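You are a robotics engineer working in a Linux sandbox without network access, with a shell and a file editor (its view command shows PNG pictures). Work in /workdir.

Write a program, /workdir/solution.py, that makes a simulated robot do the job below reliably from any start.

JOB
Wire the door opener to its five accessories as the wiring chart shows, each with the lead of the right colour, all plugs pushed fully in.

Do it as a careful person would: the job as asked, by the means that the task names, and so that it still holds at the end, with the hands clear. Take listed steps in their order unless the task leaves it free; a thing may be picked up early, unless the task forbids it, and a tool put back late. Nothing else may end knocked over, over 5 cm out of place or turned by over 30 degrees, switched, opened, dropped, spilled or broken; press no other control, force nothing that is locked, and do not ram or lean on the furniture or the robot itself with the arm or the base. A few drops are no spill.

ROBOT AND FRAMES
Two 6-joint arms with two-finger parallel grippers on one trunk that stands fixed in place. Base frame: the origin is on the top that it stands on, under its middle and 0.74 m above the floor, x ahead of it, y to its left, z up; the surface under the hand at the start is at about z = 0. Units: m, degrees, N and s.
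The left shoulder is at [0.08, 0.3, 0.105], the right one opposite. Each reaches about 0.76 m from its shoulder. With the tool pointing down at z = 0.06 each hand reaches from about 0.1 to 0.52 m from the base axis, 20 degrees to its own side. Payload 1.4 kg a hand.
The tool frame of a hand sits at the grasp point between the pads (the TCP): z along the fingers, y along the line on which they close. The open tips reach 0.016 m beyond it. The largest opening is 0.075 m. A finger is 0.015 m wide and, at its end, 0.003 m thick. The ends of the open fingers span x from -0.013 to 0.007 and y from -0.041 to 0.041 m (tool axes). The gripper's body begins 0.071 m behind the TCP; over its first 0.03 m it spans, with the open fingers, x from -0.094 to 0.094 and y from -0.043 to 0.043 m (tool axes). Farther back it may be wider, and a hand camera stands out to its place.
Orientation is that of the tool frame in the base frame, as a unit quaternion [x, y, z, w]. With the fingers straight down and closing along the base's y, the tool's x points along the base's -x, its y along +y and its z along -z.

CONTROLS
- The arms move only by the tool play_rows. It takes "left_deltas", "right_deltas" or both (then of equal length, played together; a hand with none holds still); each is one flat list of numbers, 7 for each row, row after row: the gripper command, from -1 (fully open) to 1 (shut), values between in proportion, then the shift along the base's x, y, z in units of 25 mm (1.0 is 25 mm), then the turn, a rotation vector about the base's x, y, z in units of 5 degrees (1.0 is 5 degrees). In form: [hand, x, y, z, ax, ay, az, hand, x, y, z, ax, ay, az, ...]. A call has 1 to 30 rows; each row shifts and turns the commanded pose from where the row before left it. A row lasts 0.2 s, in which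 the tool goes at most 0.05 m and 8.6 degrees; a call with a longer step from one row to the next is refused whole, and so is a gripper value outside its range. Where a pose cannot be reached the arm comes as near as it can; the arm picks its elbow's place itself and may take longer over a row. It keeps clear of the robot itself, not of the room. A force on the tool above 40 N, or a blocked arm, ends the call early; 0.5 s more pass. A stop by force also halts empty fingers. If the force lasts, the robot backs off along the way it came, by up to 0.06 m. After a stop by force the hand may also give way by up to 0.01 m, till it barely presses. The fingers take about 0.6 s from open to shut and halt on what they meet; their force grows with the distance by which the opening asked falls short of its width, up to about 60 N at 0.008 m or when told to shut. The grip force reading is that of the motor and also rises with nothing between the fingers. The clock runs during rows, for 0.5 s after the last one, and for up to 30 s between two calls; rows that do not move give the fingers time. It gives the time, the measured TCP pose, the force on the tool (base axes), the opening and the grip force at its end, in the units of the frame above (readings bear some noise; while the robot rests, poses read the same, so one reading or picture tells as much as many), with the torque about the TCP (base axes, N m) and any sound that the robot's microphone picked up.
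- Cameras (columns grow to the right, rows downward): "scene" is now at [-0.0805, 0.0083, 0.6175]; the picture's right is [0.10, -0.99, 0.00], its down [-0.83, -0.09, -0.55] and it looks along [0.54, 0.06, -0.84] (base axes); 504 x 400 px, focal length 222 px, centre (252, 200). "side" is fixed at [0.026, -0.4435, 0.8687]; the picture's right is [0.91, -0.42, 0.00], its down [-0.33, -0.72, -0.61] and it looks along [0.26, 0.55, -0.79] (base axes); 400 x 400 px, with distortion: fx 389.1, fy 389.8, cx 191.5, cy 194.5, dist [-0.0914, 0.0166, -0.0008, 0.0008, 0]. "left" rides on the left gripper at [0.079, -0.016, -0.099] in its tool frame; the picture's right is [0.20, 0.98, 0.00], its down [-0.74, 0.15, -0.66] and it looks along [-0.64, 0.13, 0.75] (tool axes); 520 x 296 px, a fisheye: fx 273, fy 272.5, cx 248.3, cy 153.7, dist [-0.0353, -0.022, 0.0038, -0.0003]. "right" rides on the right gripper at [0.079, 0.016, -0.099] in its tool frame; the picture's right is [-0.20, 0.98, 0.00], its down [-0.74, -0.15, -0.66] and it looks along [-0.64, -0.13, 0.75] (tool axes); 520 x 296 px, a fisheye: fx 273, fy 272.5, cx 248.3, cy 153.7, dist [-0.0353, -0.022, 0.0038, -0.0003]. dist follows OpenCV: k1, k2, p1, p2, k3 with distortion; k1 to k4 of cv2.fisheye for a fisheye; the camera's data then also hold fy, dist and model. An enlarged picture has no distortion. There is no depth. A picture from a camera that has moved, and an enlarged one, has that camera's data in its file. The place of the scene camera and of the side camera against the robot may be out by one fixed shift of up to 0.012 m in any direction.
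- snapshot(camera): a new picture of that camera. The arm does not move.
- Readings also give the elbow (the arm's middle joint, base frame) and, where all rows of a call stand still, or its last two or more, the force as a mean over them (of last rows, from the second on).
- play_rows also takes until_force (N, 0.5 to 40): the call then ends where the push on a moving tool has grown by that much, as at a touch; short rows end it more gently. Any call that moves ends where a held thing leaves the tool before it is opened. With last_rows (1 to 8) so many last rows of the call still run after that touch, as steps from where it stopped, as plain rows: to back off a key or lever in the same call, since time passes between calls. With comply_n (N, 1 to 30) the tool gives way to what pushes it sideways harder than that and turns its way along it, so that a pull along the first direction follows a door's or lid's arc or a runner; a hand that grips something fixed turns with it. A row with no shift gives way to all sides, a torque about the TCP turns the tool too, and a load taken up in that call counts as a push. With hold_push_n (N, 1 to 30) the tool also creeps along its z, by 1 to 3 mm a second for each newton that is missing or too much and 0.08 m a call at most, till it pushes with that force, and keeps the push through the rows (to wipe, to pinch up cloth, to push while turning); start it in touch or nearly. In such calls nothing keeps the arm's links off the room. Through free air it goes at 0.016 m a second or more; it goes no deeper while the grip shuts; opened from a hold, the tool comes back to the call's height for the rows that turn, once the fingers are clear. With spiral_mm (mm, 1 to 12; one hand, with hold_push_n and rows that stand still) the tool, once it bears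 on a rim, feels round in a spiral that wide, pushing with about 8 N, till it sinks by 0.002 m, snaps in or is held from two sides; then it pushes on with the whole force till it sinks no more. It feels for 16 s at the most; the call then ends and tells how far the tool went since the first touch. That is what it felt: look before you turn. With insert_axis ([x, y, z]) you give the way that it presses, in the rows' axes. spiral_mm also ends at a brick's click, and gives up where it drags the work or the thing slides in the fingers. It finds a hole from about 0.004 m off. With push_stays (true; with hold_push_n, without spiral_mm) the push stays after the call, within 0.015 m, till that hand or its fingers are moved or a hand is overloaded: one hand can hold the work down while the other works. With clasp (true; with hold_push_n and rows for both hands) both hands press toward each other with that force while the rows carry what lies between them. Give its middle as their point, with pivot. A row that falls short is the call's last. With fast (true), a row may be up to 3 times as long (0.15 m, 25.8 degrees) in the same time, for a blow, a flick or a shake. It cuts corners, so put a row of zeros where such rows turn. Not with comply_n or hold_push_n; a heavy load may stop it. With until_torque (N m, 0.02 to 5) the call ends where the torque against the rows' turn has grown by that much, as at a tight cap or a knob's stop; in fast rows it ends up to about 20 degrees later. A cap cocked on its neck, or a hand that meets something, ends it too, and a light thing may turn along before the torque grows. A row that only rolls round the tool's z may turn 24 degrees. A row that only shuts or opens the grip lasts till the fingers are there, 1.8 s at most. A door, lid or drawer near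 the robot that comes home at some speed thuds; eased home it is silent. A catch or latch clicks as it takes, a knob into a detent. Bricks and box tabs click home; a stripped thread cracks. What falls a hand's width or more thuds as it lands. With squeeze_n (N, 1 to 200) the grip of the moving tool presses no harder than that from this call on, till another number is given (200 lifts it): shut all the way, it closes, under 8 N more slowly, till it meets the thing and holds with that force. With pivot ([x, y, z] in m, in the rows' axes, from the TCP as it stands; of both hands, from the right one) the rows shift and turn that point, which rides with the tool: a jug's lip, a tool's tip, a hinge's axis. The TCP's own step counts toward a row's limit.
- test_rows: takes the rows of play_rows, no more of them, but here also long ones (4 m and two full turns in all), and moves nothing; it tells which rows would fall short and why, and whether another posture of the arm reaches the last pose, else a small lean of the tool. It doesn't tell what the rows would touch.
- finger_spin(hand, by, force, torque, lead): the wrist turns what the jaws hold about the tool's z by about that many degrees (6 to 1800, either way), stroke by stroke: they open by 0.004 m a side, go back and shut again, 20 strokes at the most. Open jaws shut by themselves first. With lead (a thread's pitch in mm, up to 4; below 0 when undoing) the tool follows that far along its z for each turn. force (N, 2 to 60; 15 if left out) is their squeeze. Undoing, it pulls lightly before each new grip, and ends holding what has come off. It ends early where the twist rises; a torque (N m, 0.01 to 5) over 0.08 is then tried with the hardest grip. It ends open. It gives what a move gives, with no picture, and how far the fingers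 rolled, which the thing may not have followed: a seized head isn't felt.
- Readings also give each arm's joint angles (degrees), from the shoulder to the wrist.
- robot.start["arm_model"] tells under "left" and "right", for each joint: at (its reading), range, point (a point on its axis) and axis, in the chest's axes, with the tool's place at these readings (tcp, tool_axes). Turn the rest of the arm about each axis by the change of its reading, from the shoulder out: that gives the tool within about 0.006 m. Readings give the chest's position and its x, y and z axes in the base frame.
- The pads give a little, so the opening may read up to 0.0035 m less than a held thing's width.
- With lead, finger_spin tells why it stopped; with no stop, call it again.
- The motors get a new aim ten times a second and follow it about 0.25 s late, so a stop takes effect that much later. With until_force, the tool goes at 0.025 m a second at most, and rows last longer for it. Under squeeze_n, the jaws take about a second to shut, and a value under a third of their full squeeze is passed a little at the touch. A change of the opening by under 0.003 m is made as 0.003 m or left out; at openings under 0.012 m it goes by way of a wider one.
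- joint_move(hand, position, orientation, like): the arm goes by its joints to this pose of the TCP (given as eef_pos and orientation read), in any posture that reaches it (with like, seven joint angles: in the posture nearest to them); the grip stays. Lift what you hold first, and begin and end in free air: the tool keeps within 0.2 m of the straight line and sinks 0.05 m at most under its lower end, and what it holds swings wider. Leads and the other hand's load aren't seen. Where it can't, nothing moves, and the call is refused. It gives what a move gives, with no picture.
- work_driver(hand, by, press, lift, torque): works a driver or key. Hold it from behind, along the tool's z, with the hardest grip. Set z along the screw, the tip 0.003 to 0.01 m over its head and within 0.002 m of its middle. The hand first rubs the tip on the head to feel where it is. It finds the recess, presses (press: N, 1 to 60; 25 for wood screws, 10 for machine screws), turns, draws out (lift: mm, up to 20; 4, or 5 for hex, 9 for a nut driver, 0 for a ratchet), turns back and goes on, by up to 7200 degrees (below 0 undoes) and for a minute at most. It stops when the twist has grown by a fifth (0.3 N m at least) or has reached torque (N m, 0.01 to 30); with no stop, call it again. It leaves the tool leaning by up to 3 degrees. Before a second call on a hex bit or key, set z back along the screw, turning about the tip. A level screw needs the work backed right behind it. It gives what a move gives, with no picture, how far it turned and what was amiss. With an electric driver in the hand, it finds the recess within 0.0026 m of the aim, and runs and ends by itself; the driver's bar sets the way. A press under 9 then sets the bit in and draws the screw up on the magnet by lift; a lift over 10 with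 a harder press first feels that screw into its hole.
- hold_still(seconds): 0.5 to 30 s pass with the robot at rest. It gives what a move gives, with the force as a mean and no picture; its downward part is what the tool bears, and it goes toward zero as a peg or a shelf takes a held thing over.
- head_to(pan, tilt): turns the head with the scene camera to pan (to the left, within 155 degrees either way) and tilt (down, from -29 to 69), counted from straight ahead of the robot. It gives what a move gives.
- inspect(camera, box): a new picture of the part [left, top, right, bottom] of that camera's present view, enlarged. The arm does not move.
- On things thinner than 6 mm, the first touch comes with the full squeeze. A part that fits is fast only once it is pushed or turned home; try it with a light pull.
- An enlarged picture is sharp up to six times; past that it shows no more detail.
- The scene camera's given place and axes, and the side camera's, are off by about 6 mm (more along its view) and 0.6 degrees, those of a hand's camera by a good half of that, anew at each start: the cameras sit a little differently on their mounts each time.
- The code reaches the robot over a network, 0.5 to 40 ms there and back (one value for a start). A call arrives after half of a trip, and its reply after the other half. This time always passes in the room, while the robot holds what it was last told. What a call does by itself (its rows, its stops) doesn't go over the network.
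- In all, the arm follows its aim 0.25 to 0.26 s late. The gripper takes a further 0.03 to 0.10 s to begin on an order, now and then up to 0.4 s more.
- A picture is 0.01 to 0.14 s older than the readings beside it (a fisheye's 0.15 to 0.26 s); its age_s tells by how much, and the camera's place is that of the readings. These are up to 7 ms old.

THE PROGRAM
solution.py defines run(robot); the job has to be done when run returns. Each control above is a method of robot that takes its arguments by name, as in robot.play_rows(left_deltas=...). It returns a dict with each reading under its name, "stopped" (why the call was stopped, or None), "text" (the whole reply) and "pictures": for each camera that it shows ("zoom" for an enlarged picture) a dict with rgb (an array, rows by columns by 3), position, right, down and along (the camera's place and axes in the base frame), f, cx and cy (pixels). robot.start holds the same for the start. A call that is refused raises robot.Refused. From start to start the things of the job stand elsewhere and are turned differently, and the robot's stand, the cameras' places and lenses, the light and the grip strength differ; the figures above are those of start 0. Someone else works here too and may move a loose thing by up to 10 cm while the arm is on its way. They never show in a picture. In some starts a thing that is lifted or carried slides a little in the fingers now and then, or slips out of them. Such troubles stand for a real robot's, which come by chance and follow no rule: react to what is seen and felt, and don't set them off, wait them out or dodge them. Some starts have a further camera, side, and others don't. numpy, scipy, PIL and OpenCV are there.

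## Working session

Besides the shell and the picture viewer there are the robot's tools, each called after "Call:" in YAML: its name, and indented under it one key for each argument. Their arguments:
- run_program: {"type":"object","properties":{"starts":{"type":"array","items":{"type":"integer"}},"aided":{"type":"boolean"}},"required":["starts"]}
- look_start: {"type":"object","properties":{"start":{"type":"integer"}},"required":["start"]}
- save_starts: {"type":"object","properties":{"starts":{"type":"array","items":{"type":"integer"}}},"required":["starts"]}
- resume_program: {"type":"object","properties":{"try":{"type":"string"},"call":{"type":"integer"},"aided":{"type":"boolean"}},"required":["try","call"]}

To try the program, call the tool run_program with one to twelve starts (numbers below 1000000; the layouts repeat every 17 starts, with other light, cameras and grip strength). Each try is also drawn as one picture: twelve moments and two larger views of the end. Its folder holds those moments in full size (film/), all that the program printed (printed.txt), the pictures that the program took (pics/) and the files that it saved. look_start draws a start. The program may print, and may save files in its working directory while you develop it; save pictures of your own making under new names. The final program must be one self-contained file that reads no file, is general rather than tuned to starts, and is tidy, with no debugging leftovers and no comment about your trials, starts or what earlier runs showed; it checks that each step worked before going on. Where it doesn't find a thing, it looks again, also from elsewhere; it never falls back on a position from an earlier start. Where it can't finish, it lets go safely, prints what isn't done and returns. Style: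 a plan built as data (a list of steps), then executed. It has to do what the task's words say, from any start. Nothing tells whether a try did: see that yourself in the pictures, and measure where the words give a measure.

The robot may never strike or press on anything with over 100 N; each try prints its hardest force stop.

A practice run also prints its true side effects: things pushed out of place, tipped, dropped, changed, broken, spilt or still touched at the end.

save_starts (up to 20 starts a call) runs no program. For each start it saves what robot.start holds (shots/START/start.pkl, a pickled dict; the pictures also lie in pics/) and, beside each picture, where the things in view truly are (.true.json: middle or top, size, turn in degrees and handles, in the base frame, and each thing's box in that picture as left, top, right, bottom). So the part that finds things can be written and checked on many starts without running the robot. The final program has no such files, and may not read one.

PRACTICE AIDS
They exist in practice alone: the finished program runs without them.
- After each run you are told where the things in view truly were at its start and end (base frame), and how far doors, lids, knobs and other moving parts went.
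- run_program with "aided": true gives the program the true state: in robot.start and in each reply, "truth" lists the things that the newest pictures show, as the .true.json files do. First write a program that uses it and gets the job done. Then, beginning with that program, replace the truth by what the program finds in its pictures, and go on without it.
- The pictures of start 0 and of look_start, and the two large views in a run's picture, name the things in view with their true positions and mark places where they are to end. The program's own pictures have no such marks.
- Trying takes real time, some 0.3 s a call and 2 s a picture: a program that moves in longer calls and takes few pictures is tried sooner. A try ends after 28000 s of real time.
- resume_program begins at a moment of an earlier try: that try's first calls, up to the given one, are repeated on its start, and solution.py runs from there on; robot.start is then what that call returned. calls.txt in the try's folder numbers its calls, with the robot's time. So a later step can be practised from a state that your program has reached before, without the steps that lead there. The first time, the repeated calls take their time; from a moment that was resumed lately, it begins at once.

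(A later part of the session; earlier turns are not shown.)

```bash
cd /workdir; cat > nv.py <<'EOF'
import sys,re
# nv.py RUN t0 t1 [-v]: notes between the steps starting at these times
run=sys.argv[1]; t0,t1=float(sys.argv[2]),float(sys.argv[3]); v='-v' in sys.argv
t=0
for l in open('runs/'+run+'/notes.txt'):
    if l.startswith('=='): t=float(l.split()[-1])
    if t0<=t<=t1:
        if not v and (re.match(r'\s*(shift left|\[view \d+\] scene)',l)): continue
        print(l.rstrip()[:260])
EOF
grep -n -E "^(==|--|TROUBLE|STOP.*(limit|outside|True)|order)" runs/019_start2/notes.txt | cut -c1-220 | head -50; python3 nv.py 019_start2 255 292 | tail -40
```

```text
1:== get the left arm ready 0.00
5:== get the right arm ready 7.40
9:== read the chart and find the sockets 14.70
21:order white yellow purple red orange 3.80
22:== make room for the white lead 15.80
23:-- shift yellow [329.8 126.6   7.5] left [30.0  0.0] [362.5  50.0   7.5] 0.00 -0.00
47:== plug in one end of the white lead 48.90
48:-- ends BEAM RECEIVER 0.13 False port 1 0.08 False
49:-- shift white [355.4 281.1   7.5] left [30.0  0.0] [362.5 137.5   7.5] 0.00 0.18
69:-- ends BEAM RECEIVER 0.00 False port 1 0.08 False
70:-- connect white BEAM RECEIVER left
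110:== plug in the other end of the white lead 118.00
111:-- ends port 1 0 False
112:-- connect white port 1 left
151:== make room for the yellow lead 161.50
152:== plug in one end of the yellow lead 161.50
153:-- ends BEAM SENDER 0.02 False port 2 0.00 False
154:-- connect yellow port 2 left
210:== plug in the other end of the yellow lead 219.10
211:-- ends BEAM SENDER 0 False
212:-- connect yellow BEAM SENDER left
250:STOP left stopped in row 8 (left hand): the force on the tool passed its limit at 40 N (the readings are from after the stop); the commanded pose is now the measured one [387.9 291.6  59.1] [ 0.0 -0.6 -1.4] False
257:== make room for the purple lead 266.80
258:-- shift orange [ 341.1 -280.5    7.5] right [30.0  0.0] [ 312.5 -312.5    7.5] 0.00 -0.02
274:STOP right None [ 268.3 -280.3  100.7] [ 0.0 -2.6  3.5] True
275:TROUBLE the right arm could not make its move
276:STOP right None [ 269.1 -280.0  101.9] [-0.4 -3.8  3.9] True
277:STOP right None [ 270.0 -280.8  100.6] [0.1 0.9 3.4] True
278:== make room for the purple lead 293.20
279:STOP right None [ 271.2 -280.7  101.0] [0.8 0.8 4.8] True
280:TROUBLE the right arm could not make its move
281:STOP right None [ 273.2 -306.7  131.6] [-1.1  3.0 -4.2] True
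282:STOP right None [ 272.0 -306.4  128.4] [-2.5  3.8 -3.9] True
283:== make room for the purple lead 296.00
284:STOP right None [ 272.0 -306.5  128.5] [-1.4  3.7 -4.5] True
285:TROUBLE the right arm could not make its move
286:STOP right None [ 272.0 -306.5  128.7] [-1.5  4.0 -4.9] True
287:STOP right None [ 272.0 -306.5  128.8] [-1.4  2.5 -4.1] True
288:== plug in one end of the purple lead 298.80
289:STOP right None [ 272.0 -306.6  128.9] [-2.3  3.1 -4.5] True
290:TROUBLE the right arm could not make its move
291:STOP right None [ 272.0 -306.6  128.9] [-1.7  3.3 -3.4] True
292:STOP right None [ 272.0 -306.6  129.0] [-1.3  2.9 -3.9] True
293:== plug in one end of the purple lead 301.60
294:STOP right None [ 272.0 -306.7  129.2] [-1.7  3.3 -4.4] True
295:TROUBLE the right arm could not make its move
296:STOP right None [ 272.0 -306.7  129.3] [-1.8  3.8 -4.3] True
297:STOP right None [ 272.0 -306.7  129.4] [-1.3  3.6 -4.2] True
298:== plug in one end of the purple lead 304.50
299:STOP right None [ 271.8 -306.8  129.8] [-0.9  2.7 -3.7] True
== make room for the purple lead 266.80
-- shift orange [ 341.1 -280.5    7.5] right [30.0  0.0] [ 312.5 -312.5    7.5] 0.00 -0.02
  [view 78] sight KEYPAD
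sight KEYPAD [-15.0  15.6   3.0] [0.0 0.4 0.1] 1.00
  [view 79] find orange
find 0.89 [ 3.2 -2.3 -0.7] [ 329.2 -267.2    9.8] [-0.3  0.2 11.6] 0.92
  [view 80] track orange
track [-0.3  0.1 -0.4] [-1.1 -0.0 12.0] 0.95
  [view 81] track orange
track [ 0.4  1.6 -0.1] [-1.1  0.3 12.1] 0.89
grip 14.10 [-0.4 -0.0 14.9] [ 0.0 -0.0  0.0] err [-0.1 -2.9  0.5]
   haul [ 320.8 -262.7   53.9] [-2.8 -2.6 -4.9] 14.10
  [view 82] lifted orange
   foreign 0.00
   haul [ 300.2 -278.8   52.3] [-0.2 -6.7 -1.6] 14.10
   haul [ 285.7 -290.9   21.9] [ 4.0 -6.0  0.1] 14.10
STOP right None [ 268.3 -280.3  100.7] [ 0.0 -2.6  3.5] True
TROUBLE the right arm could not make its move
STOP right None [ 269.1 -280.0  101.9] [-0.4 -3.8  3.9] True
STOP right None [ 270.0 -280.8  100.6] [0.1 0.9 3.4] True
```

```bash
cd /workdir && ls && wc -l src/*.py && cat src/a_geom.py src/b_arm.py
```

```text
__pycache__
an1.py
an10.py
an2.py
an3.py
an4.py
an5.py
an6.py
an7.py
an8.py
an9.py
dev.py
e1.py
e2.py
e3.py
e4.py
ed.py
kin.py
lg.py
lib0.py
maps.py
mk.sh
mont.py
nv.py
pics
plug0.py
runs
shots
show.py
solution.py
src
src_v1
start0
sv.py
t1.py
t10.py
t11.py
t12.py
t13.py
t2.py
t3.py
t4.py
t5.py
t6.py
t7.py
t8.py
t9.py
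v
vis0.py
   122 src/a_geom.py
   244 src/b_arm.py
   285 src/c_vision.py
   106 src/d_text.py
   207 src/e_bench.py
   777 src/f_job.py
    60 src/x1.py
    83 src/x2.py
   103 src/x3.py
    22 src/x4.py
    22 src/x5.py
    18 src/x6.py
    38 src/z_dev.py
  2087 total
import collections
import contextlib
import functools
import itertools

import cv2
import numpy as np
from scipy.optimize import linear_sum_assignment
from scipy.spatial.transform import Rotation

UP = np.array([0.0, 0.0, 1.0])
deg = np.radians


# ---------------------------------------------------------------- geometry

def rot(vector):
    return cv2.Rodrigues(np.asarray(vector, float))[0]


def rotvec(matrix):
    return Rotation.from_matrix(matrix).as_rotvec()


def unit(v):
    return v / np.linalg.norm(v, axis=-1, keepdims=True)


def distance(a, b):
    return np.linalg.norm(a - b, axis=-1)


def over(x):
    return np.maximum(x, 0)


def heading(yaw):
    return np.array([np.cos(yaw), np.sin(yaw), 0.0])


def yaw_of(v):
    return np.arctan2(v[1], v[0])


def wrap(angle):
    return (angle + np.pi) % (2 * np.pi) - np.pi


def leaning(lean):
    """Tool axes with the fingers pointing down and, by `lean`, along +x."""
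    return rot([0, -lean, 0]) @ np.diag([-1.0, 1.0, -1.0])


def sample(image, uv):
    """Bilinear samples of an image at the pixels uv (any shape, last axis 2)."""
    flat = np.float32(uv).reshape(-1, np.atleast_2d(uv).shape[-2], 2)
    values = cv2.remap(image, flat, None, cv2.INTER_LINEAR, borderMode=cv2.BORDER_REPLICATE)
    return values.reshape(uv.shape[:-1] + image.shape[2:])


class View:
    """A picture with its camera, placed at (position, axes) if these are given."""

    def __init__(self, picture, position=None, axes=None):
        self.image = picture["rgb"].astype(np.float32)
        self.size = np.array(self.image.shape[1::-1])
        given = np.array([picture["right"], picture["down"], picture["along"]]).T
        self.position = np.array(picture["position"] if position is None else position, float)
        self.axes = Rotation.from_matrix(given).as_matrix() if axes is None else axes
        self.focal = np.array([picture["f"], picture.get("fy", picture["f"])])
        self.centre = np.array([picture["cx"], picture["cy"]]) - 0.5
        self.fisheye = np.array(picture["dist"]) if picture.get("model") == "fisheye" else None

    def _bend(self, angle):
        return np.polyval(np.r_[self.fisheye[::-1], 1.0], angle * angle)

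    def project(self, points):
        v = (np.asarray(points) - self.position) @ self.axes
        if self.fisheye is None:
            return v[..., :2] / np.maximum(v[..., 2:], 1e-4) * self.focal + self.centre
        r = np.linalg.norm(v[..., :2], axis=-1, keepdims=True) + 1e-12
        angle = np.minimum(np.arctan2(r, v[..., 2:]), 1.5)
        return v[..., :2] / r * angle * self._bend(angle) * self.focal + self.centre

    def rays(self, uv):
        m = (np.asarray(uv, float) - self.centre) / self.focal
        if self.fisheye is None:
            return unit(np.concatenate([m, np.ones_like(m[..., :1])], -1)) @ self.axes.T
        r = np.linalg.norm(m, axis=-1, keepdims=True) + 1e-12
        angle = r
        for _ in range(12):
            angle = r / self._bend(angle)
        return np.concatenate([m / r * np.sin(angle), np.cos(angle)], -1) @ self.axes.T

    def hit(self, uv, point, normal=UP):
        """Where the rays through these pixels meet a plane."""
        rays = self.rays(uv)
        return self.position + rays * (((point - self.position) @ normal) / (rays @ normal))[..., None]

    def inside(self, uv, margin=0):
        return np.all((uv >= margin) & (uv <= self.size - 1 - margin), axis=-1)

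    def pixels_per_m(self, point):
        return self.focal[0] / np.linalg.norm(point - self.position)


def covered(view, solids, margin=0.0005):
    """A test for which points fall, in this view, on the picture of these convex solids."""
    mask = np.zeros(view.image.shape[:2], np.uint8)
    for solid in solids:
        cv2.fillConvexPoly(mask, np.int32(cv2.convexHull(np.float32(view.project(solid)))), 1)
    width = int(2 * margin * view.pixels_per_m(solids[0][0])) | 1
    mask = cv2.dilate(mask, np.ones((width, width)))
    return lambda points: sample(mask, view.project(points)) > 0


def flatten(view, origin, axes, across, up, pixel):
    """A square-on picture of the plane through origin (axes: into it, leftward, up), as read from the front."""
    u, v = np.meshgrid(np.arange(across[1], across[0], -pixel), np.arange(up[1], up[0], -pixel))
    points = origin + u[..., None] * axes[:, 1] + v[..., None] * axes[:, 2]
    image = cv2.GaussianBlur(view.image, (0, 0), max(0.3, 0.4 * pixel * view.pixels_per_m(origin)))
    return sample(image, view.project(points)), points

# ---------------------------------------------------------------- arms

JOINTS = [0, 1, 3, 4, 5, 6]
STIFFNESS = np.array([80.0, 80.0, 80.0, 10.0, 10.0, 10.0])    # N m / rad
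FRICTION_LAG = deg([0.35, 0.9, 0.85, 0.62, 0.38, 0.43])        # how far a joint trails its aim
WRIST_TORQUE = 4.8                                             # N m that the wrist can bear
FULL_OPENING = 0.075
FINGERTIP = np.array([0.0058, 0.0, 0.016])                     # the fingers' ends, in the tool frame
FINGER = np.array([[[6, 0, 16], [4, 3, 16], [-13, 0, 8], [7, 0.7, -8], [-23, 0, -8], [4, 8, -8]],
                   [[7, 4, -50], [-48, 3, -50], [4, 28, -50], [7, 0.7, -8], [-23, 0, -8], [4, 8, -8]]]) / 1000
RAISED = deg([0, 15, 75, 65, 90, 0])
PARKED = deg([-85, 15, 75, 60, 90, 0])


class Trouble(Exception):
    """A step did not work out."""


class Arm:
    """One arm, steered joint by joint so that friction and sag can be made up for."""

    def __init__(self, robot, side):
        self.robot, self.side = robot, side
        start = robot.start
        model = start["arm_model"][side]
        chest = np.array(start["chest position"])
        self.zero = deg(np.array(model["at"])[JOINTS])
        self.limits = deg(np.array(model["range"])[JOINTS])
        self.points = np.array(model["point"])[JOINTS] + chest
        self.joint_axes = unit(np.array(model["axis"])[JOINTS])
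        self.tcp0 = np.array(model["tcp"]) + chest
        self.axes0 = Rotation.from_matrix(np.array(model["tool_axes"]).T).as_matrix()
        self.lens = View(start["pictures"][side])
        self.camera_at = self.axes0.T @ (self.lens.position - self.tcp0)
        self.camera_axes = self.axes0.T @ self.lens.axes
        self.outward = 1.0 if side == "left" else -1.0
        self.peek = np.array([-0.026, -0.005 * self.outward, -0.004])   # a pin here leaves its socket in view
        self.tint = np.ones(3)
        self.grip = -1.0
        self.snapped = False
        self.obstructed = False
        self.read(start)
        self.aim = self.q.copy()
        self.lag = np.array([-FRICTION_LAG, FRICTION_LAG])

    def forward(self, q):
        """Tool position, tool axes and Jacobian at these joint angles."""
        turn, shift, axes, points = np.eye(3), np.zeros(3), [], []
        for point, axis, angle in zip(self.points, self.joint_axes, q - self.zero):
            axes.append(turn @ axis)
            points.append(turn @ point + shift)
            step = rot(axis * angle)
            shift = shift + turn @ (point - step @ point)
            turn = turn @ step
        tcp = turn @ self.tcp0 + shift
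        axes = np.array(axes)
        return tcp, turn @ self.axes0, np.vstack([np.cross(axes, tcp - np.array(points)).T, axes.T])

    def inverse(self, position, axes, q):
        """Joint angles near q that give this pose, or None."""
        q = q.copy()
        for _ in range(40):
            p, r, jacobian = self.forward(q)
            error = np.r_[position - p, rotvec(axes @ r.T)]
            if np.abs(error).max() < 1e-6:
                return q
            step = np.linalg.solve(jacobian.T @ jacobian + 1e-5 * np.eye(6), jacobian.T @ error)
            q += step * min(1.0, 0.35 / np.abs(step).max())
        return None

    def solve(self, position, axes):
        """A comfortable posture for this pose, or None."""
        wrist = position - 0.2 * axes[:, 2] - self.points[0]
        q = self.inverse(position, axes, np.r_[-self.outward * yaw_of(wrist), deg([10, 110, 40, 90, 0])])
        if q is None or np.hypot(*wrist[:2]) < 0.09:
            return None
        q[5] = wrap(q[5])
        return q if self.margin(q) > deg(5) and q[2] > deg(35) else None

    def shifted(self, q, shift, point=np.zeros(3)):
        """Joint angles that shift a point of the tool while the slack wrist joints stay put."""
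        q = q.copy()
        p, r, _ = self.forward(q)
        goal = p + r @ point + shift
        for _ in range(6):
            p, r, jacobian = self.forward(q)
            lever = jacobian[:3, :3] + np.cross(jacobian[3:, :3].T, r @ point).T
            q[:3] += np.linalg.solve(lever, goal - p - r @ point)
        return q

    def read(self, reply):
        q = deg(np.array(reply[self.side + "_joint angles"])[JOINTS])
        p, _, jacobian = self.forward(q)
        gain = jacobian[:3].T @ np.linalg.inv(jacobian[:3] @ jacobian[:3].T + 0.003 * np.eye(3))
        self.q = q + gain @ (np.array(reply[self.side + "_eef_pos"]) - p)
        self.position, self.axes, self.jacobian = self.forward(self.q)
        self.gap = reply[self.side + "_finger_gap"]
        self.snapped |= "snap" in reply.get("text", "")
        self.obstructed = "hand on something" in (reply.get("stopped") or "")
        self.force = np.array(reply[self.side + "_ft_force"])  #DBG
        self.reply = reply  #DBG

    def play(self, aims, still=1, **options):
        """Run through these joint aims, one row each. False if the arm was stopped."""
        rows = []
        p0, r0, _ = self.forward(self.aim)
        for aim in aims:
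            p, r, _ = self.forward(aim)
            turn = rotvec(r @ r0.T)
            parts = int(max(np.linalg.norm(p - p0) / 0.048, np.linalg.norm(turn) / deg(8.2))) + 1
            rows += [np.r_[self.grip, (p - p0) / 0.025 / parts, turn / deg(5) / parts]] * parts
            p0, r0 = p, r
        rows += [np.r_[self.grip, np.zeros(6)]] * still
        for first in range(0, len(rows), 30):
            flat = [float(x) for x in np.concatenate(rows[first:first + 30])]
            reply = self.robot.play_rows(**{self.side + "_deltas": flat}, **options)
            self.read(reply)
            if reply["stopped"] or "out of reach" in reply["text"]:
                note("STOP", self.side, reply["stopped"], self.position * 1000, self.force, "out of reach" in reply["text"])  #DBG
                self.aim = self.q.copy()
                return False
        if len(aims):
            self.aim = aims[-1].copy()
        return True

    def jump(self, q):
        """Go to a posture by an absolute order, so that the aim is known exactly from here on."""
        position, axes, _ = self.forward(q)
        like = np.insert(np.degrees(q), 2, 0.0)
        with contextlib.suppress(self.robot.Refused):
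            self.read(self.robot.joint_move(hand=self.side, position=position.tolist(), like=like.tolist(),
                                            orientation=Rotation.from_matrix(axes).as_quat().tolist()))
            self.aim = q.copy()
            note("jump", np.degrees(self.q - q))  #DBG

    def follow(self, path, still=1):
        """Move along a path of joint angles, leading each joint by its friction lag."""
        start, lead, anchor, aims = self.q.copy(), self.aim - self.q, self.q.copy(), []
        way = np.zeros(6, int)
        for q in path:
            moves = np.abs(q - anchor) > deg(0.04)
            way = np.where(moves, np.sign(q - anchor), way).astype(int)
            anchor = np.where(moves, q, anchor)
            lead = np.where(way > 0, self.lag[1], np.where(way < 0, self.lag[0], lead))
            aims.append(anchor + lead)
        if not self.play(aims, still):
            return False
        for joint in np.nonzero(way)[0]:
            end = int(way[joint] > 0)
            change = np.clip(self.aim[joint] - self.q[joint] - self.lag[end, joint], -deg(0.4), deg(0.4))
            self.lag[end, joint] += 0.7 * change
            if abs(self.q[joint] - start[joint]) > deg(2):
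                self.lag[1 - end, joint] += 0.35 * change
        self.lag = np.clip(self.lag, [-3 * FRICTION_LAG, -FRICTION_LAG], [FRICTION_LAG, 3 * FRICTION_LAG])
        return True

    def between(self, postures, step):
        """Joint path through these postures, in rows of about `step` metres."""
        path = []
        for q0, q1 in zip([self.q] + postures, postures):
            (p0, r0, _), (p1, r1, _) = self.forward(q0), self.forward(q1)
            turn = max(np.abs(q1 - q0).max(), np.linalg.norm(rotvec(r1 @ r0.T)))
            rows = int(max(np.linalg.norm(p1 - p0) / step, turn / deg(6))) + 1
            path += list(np.linspace(q0, q1, rows + 1)[1:])
        return path

    def move(self, path, still=2):
        if path is None or not self.follow(path, still):
            raise Trouble(f"the {self.side} arm could not make its move")

    def shift(self, shift, point=np.zeros(3), tolerance=0.0005, tries=3):
        """Shift a point of the tool by a small, exact amount."""
        goal = self.position + self.axes @ point + shift
        for _ in range(tries):
            self.move(self.between([self.shifted(self.q, shift, point)], 0.008), 1)
            shift = goal - self.position - self.axes @ point
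            note("   shift left", shift * 1000)  #DBG
            if np.linalg.norm(shift) < tolerance:
                break

    def line(self, poses, q=None, step=0.03):
        """Joint path along straight lines through these poses, or None if out of reach."""
        q = self.q if q is None else q
        p0, r0, _ = self.forward(q)
        path = []
        for p1, r1 in poses:
            turn = rotvec(r1 @ r0.T)
            rows = int(max(np.linalg.norm(p1 - p0) / step, np.linalg.norm(turn) / deg(7))) + 1
            for t in np.arange(1, rows + 1) / rows:
                q = self.inverse(p0 + (p1 - p0) * t, rot(turn * t) @ r0, q)
                if q is None or self.margin(q) < deg(2):
                    return None
                path.append(q)
            p0, r0 = p1, r1
        return path

    def margin(self, q):
        return min((q - self.limits[:, 0]).min(), (self.limits[:, 1] - q).min())

    def push(self, rest, force, point):
        """Press a point of the tool with this force, by winding the soft joints up from the posture `rest`.

        Where the wrist would be overtaxed, a downward part takes the load off it."""
        _, axes, jacobian = self.forward(rest)
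        lever = jacobian[:3] + np.cross(jacobian[3:].T, axes @ point).T
        excess = over(abs(lever[:, 3] @ force) - WRIST_TORQUE)
        force = force - UP * min(excess / abs(lever[2, 3]), 0.5 * np.linalg.norm(force))
        self.play(np.linspace(self.aim, rest + lever.T @ force / STIFFNESS, 4)[1:], 2)

    def holds_fast(self):
        """A light tug with the wrist: does what the fingers hold stay where it is?"""
        before = self.q.copy()
        self.play([before + deg([0, 0, 0, 2.5, 0, 0])], 2)
        moved = self.q[3] - before[3]
        note("   tug", np.degrees(self.q - before))  #DBG
        self.play([before], 0)
        return moved < deg(0.6)

    def relax(self):
        """Stop pressing."""
        self.play(np.linspace(self.aim, self.q, 5)[1:], 1)
        self.play([self.q], 1)

    def fingers(self, gap, rows=3):
        """Ask for this opening; with no rows it is taken up during the next move."""
        self.grip = float(np.clip(1 - 2 * gap / FULL_OPENING, -1, 1))
        self.play([], rows)

    def finger(self, far=False):
        """The finger on the camera's side, or the far one, as convex solids."""
        side = self.outward if far else -self.outward
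        return [self.position + (piece + [0, self.gap / 2, 0]) * [1, side, 1] @ self.axes.T for piece in FINGER]

    def look(self, points, half):
        """The hand camera's view of `half` metres around these points, in the arm's own reckoning."""
        lens, points = self.lens, np.atleast_2d(points)
        lens.position, lens.axes = self.position + self.axes @ self.camera_at, self.axes @ self.camera_axes
        uv = lens.project(points)
        reach = np.clip(np.ptp(uv, axis=0).max() / 2 + half * lens.pixels_per_m(points[0]), 44, 147)
        uv = np.clip((uv.min(0) + uv.max(0)) / 2, reach, lens.size - reach)
        reply = self.robot.inspect(camera=self.side, box=[int(round(x)) for x in np.r_[uv - reach, uv + reach]])
        self.snapped |= "snap" in reply["text"]
        return View(reply["pictures"]["zoom"], lens.position, lens.axes)
```

```bash
cd /workdir && cat src/f_job.py | head -520
```

```text
# ---------------------------------------------------------------- holding a plug

LEAN = deg(30)                          # keeps the hand's body off the devices
PINCH_DEPTH = 0.0035                    # of the fingertips, below a plug's axis: clear of cables on the table
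OPENING, NARROW, RELEASE = 0.03, 0.018, 0.025
HOVER, POISED = 0.055, 0.008            # heights above a grasp from which the hand camera looks

# along: the fingertips' place on the plug; run_up: from how far behind they come
Grasp = collections.namedtuple("Grasp", "lean turn along run_up")
PLUGGING = Grasp(LEAN, 0.0, -0.0125, 0.016)
SHIFTING = [Grasp(deg(lean), turn, -0.005 * np.cos(turn), 0.016 * (lean == 30))
            for turn in (0.0, np.pi) for lean in (30, 15, 3, -12, -25)]


def hand_hull():
    """Points on the outside of the open hand and its camera, in the tool frame."""
    points = []
    for z in np.arange(0.016, -0.072, -0.008):
        front, rear = max(0.6 * z - 0.018, (z - 0.0135) / 0.42), 0.016 - 0.55 * z
        thickness = max(0.0062 - 0.2 * z, min(0.002 - 0.7 * z, 0.028))
        for x, y in ((front, 0.0), (rear, 0.0), (0.0, thickness)):
            points += [[x, side * (OPENING / 2 + y), z] for side in (-1, 1)]
    points += itertools.product(np.linspace(-0.094, 0.094, 5), (-0.043, 0, 0.043), (-0.071, -0.101))
    points += itertools.product((0.1,), (-0.035, 0, 0.035), (-0.09, -0.125))
    return np.array(points)


HULL = hand_hull()


def tool_pose(plug, grasp):
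    """Where the tool stands when it holds a plug that lies at this pose."""
    forward = plug.axes[:, 0]
    rise = np.arcsin(forward[2]) * np.cos(grasp.turn)
    tool = rot(UP * (yaw_of(forward) + grasp.turn)) @ leaning(min(grasp.lean + rise, deg(36)))
    return plug.centre + forward * grasp.along - UP * PINCH_DEPTH - tool @ FINGERTIP, tool


def approach(arm, plug, grasp, height):
    """The posture at this height on the way down to a grasp, or None."""
    position, tool = tool_pose(plug, grasp)
    q = arm.solve(position, tool)
    return None if q is None else arm.shifted(q, UP * height + heading(yaw_of(tool[:, 0])) * grasp.run_up * (height > 0))


class Held:
    """A plug between the fingers: its centre and axes in the tool frame."""

    def __init__(self, arm, colour, plug):
        self.arm, self.colour, self.source = arm, colour, plug
        self.centre = arm.axes.T @ (plug.centre - arm.position) * [1, 0, 1]
        forward = unit(arm.axes.T @ plug.axes[:, 0] * [1, 0, 1])
        sideways = np.array([0.0, np.sign(arm.axes[:, 1] @ plug.axes[:, 1]), 0.0])
        self.axes = np.c_[forward, sideways, np.cross(forward, sideways)]
        self.taken = self.centre, self.axes

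    @property
    def tip(self):
        return self.centre + self.axes[:, 0] * TIP

    def pose(self):
        return Plug(self.arm.position + self.arm.axes @ self.centre, self.arm.axes @ self.axes)

    def tool_for(self, plug):
        """The tool pose that brings the plug to this pose."""
        tool = plug.axes @ self.axes.T
        return plug.centre - tool @ self.centre, tool

    def feel(self):
        if self.arm.gap < 0.0125:
            raise Trouble(f"the {self.colour} plug slipped out of the fingers")

    def check(self, view):
        """Measure where the plug sits in the fingers now: it may have slid."""
        self.feel()
        arm = self.arm
        rate = plug_rate(self.colour, close_up_likeness(view, self.colour, arm.tint))
        hidden = covered(view, arm.finger() + arm.finger(far=True))
        centre, axes = arm.position + arm.axes @ self.taken[0], arm.axes @ self.taken[1]
        *pose, match = fit_plug(view, centre, axes, rate, [0.0006] * 3 + [0.01, 0.012, 0.01], 0.0015, hidden)
        if match < 0.65:
            *slid, better = max((fit_plug(view, centre + axes @ [ahead, 0, up], axes @ rot([0, pitch, 0]), rate,
                                          [0.003, 0.0006, 0.003, 0.01, 0.1, 0.01], 0.003, hidden)
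                                 for ahead in (0, -0.006, 0.006) for up in (0, -0.004, 0.004)
                                 for pitch in deg([0, -14, 14])), key=lambda fit: fit[2])
            note("   slid?", match, better)  #DBG
            if better > max(match + 0.12, 0.55):
                pose, match = slid, better
                self.taken = arm.axes.T @ (pose[0] - arm.position), arm.axes.T @ pose[1]
        if match < 0.35:
            raise Trouble(f"the {self.colour} plug does not show between the fingers")
        self.centre, self.axes = arm.axes.T @ (pose[0] - arm.position), arm.axes.T @ pose[1]
        note("   held", self.centre * 1000, np.degrees(rotvec(leaning(LEAN) @ self.axes)), match)  #DBG

    def hides(self, view):
        return covered(view, self.arm.finger() + self.arm.finger(far=True) + plug_parts(*self.pose())[:2], 0.0008)

    def check_unhooked(self):
        """Make sure that no other cable has come up with the plug."""
        arm, plug = self.arm, self.pose()
        view = arm.look(plug.centre, 0.028)
        top = [[x, y, HALF_WIDTH] for x in np.linspace(-0.012, 0.012, 13) for y in (-0.004, 0, 0.004)]
        uv = view.project(plug.centre + np.array(top) @ plug.axes.T)
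        planes = hsv(sample(view.image, uv)[None], arm.tint)
        foreign = max(hue_likeness(planes, colour).mean() for colour in HUES if colour != self.colour)
        keep(view, "lifted " + self.colour, tint=arm.tint)  #DBG
        note("   foreign", float(foreign))  #DBG
        if foreign > 0.1:
            raise Trouble(f"another cable lies across the {self.colour} plug")

    def haul(self, poses, step=0.02):
        """Move the plug through these poses, but stop if its cable holds it back."""
        arm = self.arm
        path = arm.line([self.tool_for(pose) for pose in poses], step=step)
        if path is None:
            raise Trouble(f"the {arm.side} arm cannot carry the {self.colour} plug there")
        for part in np.array_split(path, (len(path) + 3) // 4):
            arm.move(part, 1)
            lag = arm.forward(part[-1])[0] - arm.position
            note("   haul", arm.position * 1000, lag * 1000, arm.gap * 1000)  #DBG
            self.feel()
            if np.linalg.norm(lag) > 0.024:
                raise Trouble(f"the {self.colour} lead is caught")


# ---------------------------------------------------------------- what the hands do

LOW_CARRY, HIGH_CARRY = 0.035, 0.075    # over the bare table, and over cables that hang from sockets
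DRAW = 0.065
PUSHES = (14, 20, 24, 28, 31, 34, 37, 40, 44)
NUDGES = [(0, 0), (0, 0), (0, -1.5), (0, 1.5), (1.5, 0), (-1.5, 0)]     # mm, leftward and up


class Hands:
    """Both arms at the bench. Places are given as the head sees them; each arm reckons them a little differently."""

    def __init__(self, robot, bench):
        self.arms = [Arm(robot, side) for side in ("left", "right")]
        self.bench = bench
        self.sighted = {arm: {} for arm in self.arms}   # socket: its pose as that arm reckons it
        self.held = None

    # ------------------------------------------------ getting about

    def offset(self, arm, point):
        """What to add to a place seen by the head to get it as this arm reckons."""
        sockets, sighted = self.bench.sockets, self.sighted[arm]
        if not sighted:
            return np.zeros(3)
        name = min(sighted, key=lambda n: distance(sockets[n], point))
        return sighted[name].centre - sockets[name]

    def reckoned(self, arm, plug):
        return Plug(plug.centre + self.offset(arm, plug.centre), plug.axes)

    def room(self, arm, q):
        """The hand's distance from the devices, the plugs that stand in them and the robot's own feet."""
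        position, axes, _ = arm.forward(q)
        hull = position + HULL @ axes.T
        feet = [(other.points[0], 0.045) for other in self.arms] + [(np.zeros(3), 0.03)]
        room = min(distance(hull[:, :2], foot[:2]).min() - radius for foot, radius in feet)
        bench = self.bench
        boxes = [([0, bench.span[0], 0], [0.13, bench.span[1], 0.105])]
        for name, socket in bench.sockets.items():
            along = bench.local(socket)[1]
            if name in bench.standing:
                boxes.append(([-0.032, along - 0.008, 0.037], [0, along + 0.008, 0.053]))
            if name.startswith("BEAM"):
                boxes.append(([-0.014, along - 0.013, 0.06], [0, along + 0.013, 0.088]))
        low, high = np.array(boxes).transpose(1, 0, 2)[:, :, None]
        local = bench.local(hull - self.offset(arm, position))
        return min(room, np.linalg.norm(over(np.maximum(low - local, local - high)), axis=-1).min())

    def can_take(self, arm, plug, grasp):
        plug = self.reckoned(arm, plug)
        postures = (approach(arm, plug, grasp, height) for height in (0, POISED, HOVER))
        return all(q is not None and self.room(arm, q) > 0.003 for q in postures)

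    def can_serve(self, arm, name):
        seat = Plug(self.bench.seat(name), self.bench.axes)
        return distance(seat.centre, arm.points[0]) < 0.55 and arm.solve(*tool_pose(seat, PLUGGING)) is not None

    def nearest(self, point):
        return sorted(self.arms, key=lambda arm: distance(point, arm.points[0]))

    def server(self, plug, name):
        """The arm best placed to bring a plug from this pose straight to a socket, or None."""
        arms = self.nearest((2 * self.bench.sockets[name] + plug.centre) / 3)
        return next((arm for arm in arms if self.can_serve(arm, name) and self.can_take(arm, plug, PLUGGING)), None)

    def travel(self, arm, goal):
        """Bring an empty hand to this posture, high enough to clear everything."""
        if goal is None:
            raise Trouble(f"out of the {arm.side} arm's reach")
        for other in self.arms:
            if other is not arm and goal is not PARKED:
                self.park(other)
        spare = min(0.015, self.room(arm, arm.q), self.room(arm, goal)) - 0.002
        for height in (0.11, 0.135, 0.16, 0.2):
            ends = [arm.shifted(q, UP * over(height - arm.forward(q)[0][2])) for q in (arm.q, goal)]
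            path = arm.between(ends + [goal], 0.035)
            if all(self.room(arm, q) >= spare and arm.forward(q)[0][2] > 0.05 for q in path[1:-1]):
                break
        arm.move(path)

    def park(self, arm):
        if np.abs(arm.q - PARKED).max() > deg(8):
            self.travel(arm, PARKED)

    # ------------------------------------------------ getting ready

    def ready(self, arm):
        """Find the hand camera's true place from the fingertips, then swing out of the head's view."""
        arm.fingers(0.04, 0)
        arm.move(arm.between([RAISED], 0.035), 0)
        arm.jump(RAISED)
        for turn in (-28, -42, -16, -55):
            arm.move(arm.between([deg([turn, 0, 100, 78, 90, 0])], 0.035))
            middle = arm.position + arm.axes @ FINGERTIP
            view = arm.look(middle, 0.035)
            expected = middle + np.outer([-1, 1], arm.axes[:, 1]) * (arm.gap / 2 + 0.0015)
            found = find_fingertips(view, expected, arm.axes[:, 2])
            keep(view, "tips")  #DBG
            if found is not None:
                break
        arm.move(arm.between([PARKED], 0.035), 0)
        if found is None:
            raise Trouble(f"could not make out the {arm.side} fingertips")
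        tool = view.axes @ arm.camera_axes.T
        arm.camera_at = arm.camera_at + tool.T @ (middle - found)
        note("mount", arm.side, tool.T @ (middle - found) * 1000)  #DBG
        tint = np.median(view.image[:view.size[1] // 3].reshape(-1, 3), 0)
        arm.tint = tint / tint.mean()

    def take_bearings(self, arm, near):
        """Tie an arm's reckoning to the head's at an accessory's socket, which has no look-alike beside it."""
        if not self.sighted[arm]:
            free = [name for name in ACCESSORIES if name not in self.bench.standing and self.can_serve(arm, name)]
            if free:
                self.sight(arm, min(free, key=lambda name: distance(self.bench.sockets[name], near)))

    def sight(self, arm, name):
        """Measure a socket with the empty hand, from nearly the posture in which it will be served."""
        socket, axes = self.bench.sockets[name], self.bench.axes
        if name not in ACCESSORIES:
            self.take_bearings(arm, socket)
        if name in self.sighted[arm]:
            return
        guess = socket + self.offset(arm, socket)
        reach = 0.045 if name in ACCESSORIES else 0.026
        arm.fingers(0.05, 0)
        for stand in ([-0.075, 0, 0.035], [-0.09, 0.015, 0.05], [-0.09, -0.015, 0.03]):
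            self.travel(arm, arm.solve(guess + axes @ stand, axes @ leaning(LEAN)))
            view = arm.look(guess, reach + 0.003)
            rings = find_rings(view, guess, axes, (-reach, reach), (-0.035, 0.035))
            fits = [fit_ring(view, point, axes, (0.005, 0.02, 0.08), 0.002) for _, point in rings[:3]]
            keep(view, "sight " + name)  #DBG
            note("sight", name, *[x for f in fits for x in ((f[0] - guess) * 1000, np.degrees(rotvec(f[1])), f[2])])  #DBG
            fits = [f for f in fits if f[2] > 0.78 and abs((f[0] - guess) @ axes[:, 1]) < reach - 0.008]
            if fits:
                self.sighted[arm][name] = Plug(*max(fits, key=lambda f: f[2])[:2])
                return
        raise Trouble(f"could not make out the socket of {name}")

    # ------------------------------------------------ taking and laying down

    def find(self, arm, colour, guess, reach):
        """The plug that the hand camera sees near this pose."""
        view = arm.look(guess.centre, reach + 0.022)
        likeness = close_up_likeness(view, colour, arm.tint)
        score, *pose = search_plug(view, guess.centre, rot(UP * yaw_of(guess.axes[:, 0])), likeness, reach)
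        *pose, match = fit_plug(view, *pose, plug_rate(colour, likeness), [0.005] * 3 + [0.1, 0.07, 0.1], 0.002,
                                covered(view, arm.finger()))
        keep(view, "find " + colour, guess=tuple(guess), tint=arm.tint)  #DBG
        note("find", score, (pose[0] - guess.centre) * 1000, pose[0] * 1000, np.degrees(rotvec(pose[1])), match)  #DBG
        if score < 0.3 or match < 0.45:
            raise Trouble(f"the {colour} plug is not where it was seen")
        return Plug(*pose)

    def track(self, arm, colour, plug):
        view = arm.look(plug.centre, 0.028)
        rate = plug_rate(colour, close_up_likeness(view, colour, arm.tint))
        *pose, match = fit_plug(view, *plug, rate, [0.003] * 3 + [0.04] * 3, 0.003, covered(view, arm.finger()))
        keep(view, "track " + colour, guess=tuple(plug), tint=arm.tint)  #DBG
        note("track", (pose[0] - plug.centre) * 1000, np.degrees(rotvec(pose[1])), match)  #DBG
        return Plug(*pose) if match > 0.55 else self.find(arm, colour, plug, 0.012)

    def take(self, arm, colour, plug, grasp):
        """Home in on a plug with the hand camera, come at it from behind and grip it."""
        self.take_bearings(arm, plug.centre)
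        plug = self.reckoned(arm, plug)
        arm.fingers(OPENING, 0)
        self.travel(arm, approach(arm, plug, grasp, HOVER))
        plug = self.find(arm, colour, plug, 0.027)
        behind = approach(arm, plug, grasp, POISED)
        if behind is None:
            raise Trouble(f"the {colour} plug lies out of reach")
        arm.fingers(NARROW if grasp.run_up else OPENING, 0)     # keeps other cables out on the way down
        arm.move(arm.between([arm.shifted(behind, UP * 0.025), behind], 0.012), 0)
        arm.fingers(OPENING, 1)
        for attempt in range(4):
            plug = self.track(arm, colour, plug)
            error = tool_pose(plug, grasp)[0] - arm.position
            miss = np.abs(error @ plug.axes / [0.0015, 0.003, 0.0015]).max()
            if miss < 1 or attempt == 3:
                break
            arm.shift(error, tries=1)
        if miss > 3:
            raise Trouble(f"something keeps the hand from the {colour} plug")
        self.held = Held(arm, colour, plug)
        arm.fingers(0.0, 5)
        note("grip", arm.gap * 1000, self.held.centre * 1000, np.degrees(rotvec(leaning(LEAN) @ self.held.axes)), "err", error @ plug.axes * 1000)  #DBG
        if not 0.0128 < arm.gap < 0.0155:
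            raise Trouble(f"the grip on the {colour} plug is not clean")

    def lift(self):
        """Draw the held plug from under whatever lies over its pin, and raise it well clear of the devices."""
        held, bench = self.held, self.bench
        centre, axes = held.pose()
        seen = centre - self.offset(held.arm, centre)
        others = [lead for lead in bench.leads if lead.colour != held.colour]
        pinned = bench.gap_to(others, seen + np.outer([0.012, 0.022], axes[:, 0])).min() < 0.012
        drawn = centre + UP * 0.003 - heading(yaw_of(axes[:, 0])) * (0.035 if pinned else 0.004)
        away = bench.axes[:, 0] * over(bench.local(seen + drawn - centre)[0] + 0.065)
        held.haul([Plug(drawn, axes), Plug(drawn - away + UP * 0.024, axes)])
        held.check_unhooked()

    def carry(self, goal):
        """Carry the held plug, over any cable that hangs in its way, to this pose (as its arm reckons)."""
        held, bench = self.held, self.bench
        start = held.pose()
        offset = self.offset(held.arm, start.centre)
        hanging = [lead for lead in bench.leads if lead.colour != held.colour and bench.standing & set(lead.sockets)]
        crosses = bench.gap_to(hanging, np.linspace(start.centre, goal.centre, 30) - offset).min() < 0.05
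        height = max((HIGH_CARRY if crosses else LOW_CARRY) + offset[2], goal.centre[2])
        held.haul([Plug(pose.centre * [1, 1, 0] + UP * height, pose.axes) for pose in (start, goal)] + [goal])

    def let_go(self, arm):
        arm.fingers(RELEASE)
        self.held = None
        back = heading(yaw_of(arm.axes[:, 0])) * 0.02 - self.bench.axes[:, 0] * 0.005
        arm.move(arm.between([arm.shifted(arm.q, back + UP * 0.035)], 0.015), 0)

    def move_plug(self, arm, colour, plug, grasp, place):
        """Lay a plug down somewhere else."""
        self.take(arm, colour, plug, grasp)
        self.lift()
        table = self.held.source.centre[2]
        centre, axes = self.reckoned(arm, place)
        self.carry(Plug(centre * [1, 1, 0] + UP * min(table, centre[2] + 0.004), axes))
        self.let_go(arm)

    def draw_by_cable(self, arm, spot, grasp, way):
        """Pinch a cable where it lies on the table and draw it along this way."""
        self.take_bearings(arm, spot.centre)
        spot = self.reckoned(arm, Plug(spot.centre * [1, 1, 0], spot.axes))
        arm.fingers(OPENING, 0)
        self.travel(arm, approach(arm, spot, grasp, HOVER))
        arm.move(arm.between([arm.shifted(arm.q, UP * (0.012 - HOVER))], 0.012), 1)
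        arm.shift(tool_pose(spot, grasp)[0] - arm.position, tries=1)
        arm.fingers(0.0, 5)
        caught = arm.gap > 0.0005
        note("cable grip", arm.gap * 1000, (tool_pose(spot, grasp)[0] - arm.position) * 1000)  #DBG
        if caught:
            arm.move(arm.line([(arm.position + UP * 0.008 + end, arm.axes) for end in (0, way)], step=0.012))
        self.let_go(arm)
        if not caught:
            raise Trouble("the fingers missed the cable")

    def put_back(self):
        """Lay a plug that is still in the hand back where it came from; one that sticks in a socket stays."""
        held, bench = self.held, self.bench
        held.arm.relax()
        held.feel()
        centre, axes = held.pose()
        if centre[2] < held.source.centre[2] + 0.012:
            return
        away = bench.axes[:, 0] * over(bench.local(centre - self.offset(held.arm, centre))[0] + 0.055)
        held.haul([Plug(centre - away, axes)], 0.008)
        try:
            self.carry(held.source)
        except Trouble:
            held.arm.relax()
            held.feel()
            centre, axes = held.pose()
            held.haul([Plug(centre * [1, 1, 0] + UP * held.source.centre[2], axes)])

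    def recover(self):
        """After a step has failed: lay down what is held and get the hands out of the way."""
        moves = [self.put_back, functools.partial(self.let_go, self.held.arm)] if self.held else []
        if self.bench.sockets:
            moves += [functools.partial(self.park, arm) for arm in self.arms for _ in range(2)]
        for move in moves:
            with contextlib.suppress(Trouble):
                move()

    # ------------------------------------------------ plugging in

    def bring_before(self, name):
        """Carry the held plug to where the socket's ring shows between the fingers."""
        held, arm = self.held, self.held.arm
        socket, axes = self.sighted[arm][name]
        final = arm.solve(*held.tool_for(Plug(socket - axes[:, 0] * TIP, axes)))
        if final is None:
            raise Trouble(f"cannot bring the plug square to {name}")
        position, tool, _ = arm.forward(arm.shifted(final, axes @ arm.peek, held.tip))
        self.carry(Plug(position + tool @ held.centre, tool @ held.axes))

    def enter(self, name):
        """Steer the held plug's pin into the socket's hole, by sight and by touch."""
        held, arm = self.held, self.held.arm
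        socket, axes = self.sighted[arm][name]
        inward = axes[:, 0]

        def tip():
            return arm.position + arm.axes @ held.tip

        def go(place, tries=1):
            arm.shift(socket + axes @ place - tip(), held.tip, tries=tries)

        def look(search, depth_spread):
            view = arm.look([socket, held.pose().centre - inward * HALF_LENGTH], 0.015)
            keep(view, "aim " + name, tint=arm.tint)  #DBG
            held.check(view)
            hidden = held.hides(view)
            rings = find_rings(view, socket, axes, (-0.02, 0.02), (-0.02, 0.02), hidden) if search else []
            guess = rings[0][1] if rings else socket
            centre, _, match = fit_ring(view, guess, axes, (0.003, depth_spread, 0.004), 0.0025, hidden)
            note("   ring", len(rings), (centre - socket) @ axes * 1000, match, "tip", (tip() - centre) @ axes * 1000, truth(held.colour))  #DBG
            return centre if match > (0.4 if search else 0.12) else None

        for aside in ((0, 0, 0), (-0.008, 0, -0.006), (-0.008, 0.007, -0.003), (-0.008, -0.007, -0.003)):
            if distance(tip(), socket + axes @ (arm.peek + aside)) > 0.006:
                go(arm.peek + aside)
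            found = look(True, 0.003)
            if found is not None:
                break
        else:
            raise Trouble(f"lost sight of the socket of {name}")
        if np.linalg.norm(rotvec(axes.T @ held.pose().axes)) > deg(8):
            raise Trouble(f"the {held.colour} plug has turned in the fingers")
        socket = found
        for nudge in NUDGES:
            aim = np.r_[0.0, nudge] * 0.001
            for stand_off in (0.013, 0.006):
                go(aim - [stand_off, 0, 0])
                found = look(False, 0.0005)
                socket = socket if found is None else found
            go(aim - [0.001, 0, 0], 2)
            go(aim + [0.005, 0, 0])
            note("   touch", (tip() - socket) @ axes * 1000, np.degrees(rotvec(axes.T @ held.pose().axes)), truth(held.colour))  #DBG
            rest = arm.q.copy()
            for force in (6, PUSHES[0]):
                arm.push(rest, inward * force, held.tip)
            arm.relax()
            touch = tip()
            note("   pressed", (touch - socket) @ axes * 1000, truth(held.colour))  #DBG
            if arm.snapped or arm.holds_fast():
                return
            # The pin met the face beside the hole, and that tells how far away the face really is.
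            sight_line = socket - arm.position - arm.axes @ arm.camera_at
            beyond = np.clip((touch - socket) @ inward - 0.002, -0.006, 0.006)
            note("   MISS", beyond * 1000)  #DBG
            socket = socket + sight_line * beyond / (sight_line @ inward)
        raise Trouble(f"the pin did not find the hole of {name}")

    def push_home(self):
        """Push a plug whose pin is in the hole, harder and harder, until it snaps."""
        held, arm = self.held, self.held.arm
        for _ in range(3):
            inward = heading(yaw_of(held.pose().axes[:, 0]))
            rest = arm.shifted(arm.q, inward * 0.003, held.tip)
            for force in PUSHES[1:]:
                if arm.snapped:
                    break
                arm.push(rest, inward * force, held.tip)
                note("   push", force, np.array(arm.reply.get(arm.side + "_mean force", arm.force)), truth(held.colour))  #DBG
                if arm.obstructed and force > 26:
                    break
            obstructed = arm.obstructed
            arm.relax()
            if arm.snapped or not obstructed:
                break
            # The fingers have met the device before the plug is home: hold it farther back.
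            plug = held.pose()
            arm.fingers(NARROW)
            arm.shift(-inward * 0.0035, tries=2)
            held = self.held = Held(arm, held.colour, plug)
            arm.fingers(0.0, 4)
            note("   regrip", arm.gap * 1000)  #DBG
        return arm.snapped

    def sticks(self):
        """A light pull on a plug in its socket: one that is home stays there."""
        held, arm = self.held, self.held.arm
        before = held.pose()
        arm.push(arm.q, -before.axes[:, 0] * 8, held.tip)
        moved = distance(held.pose().centre, before.centre)
        arm.relax()
        return moved < 0.008


# ---------------------------------------------------------------- the job

SLACK = 0.22                            # how far apart a lead's ends may be before the loose one is dragged
ARCH_MARGIN = 0.03                      # room for the fingers beside a hanging cable
PLACES = [Plug(np.array([x, y, HALF_WIDTH]), rot(UP * yaw)) for x in np.arange(0.15, 0.37, 0.0125)
          for y in np.arange(-0.5, 0.501, 0.0125) for yaw in deg([0, -30, 30])]
MOVES, ATTEMPTS, ROUNDS = 7, 3, 3

End = collections.namedtuple("End", "lead plug socket side mate mate_socket")   # side: 1 for the left end, else -1


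class Job:
    """Decides which plug goes where, and in what order, so that no cable traps another's plug."""

    def __init__(self, robot):
        self.bench = Bench(robot)
```

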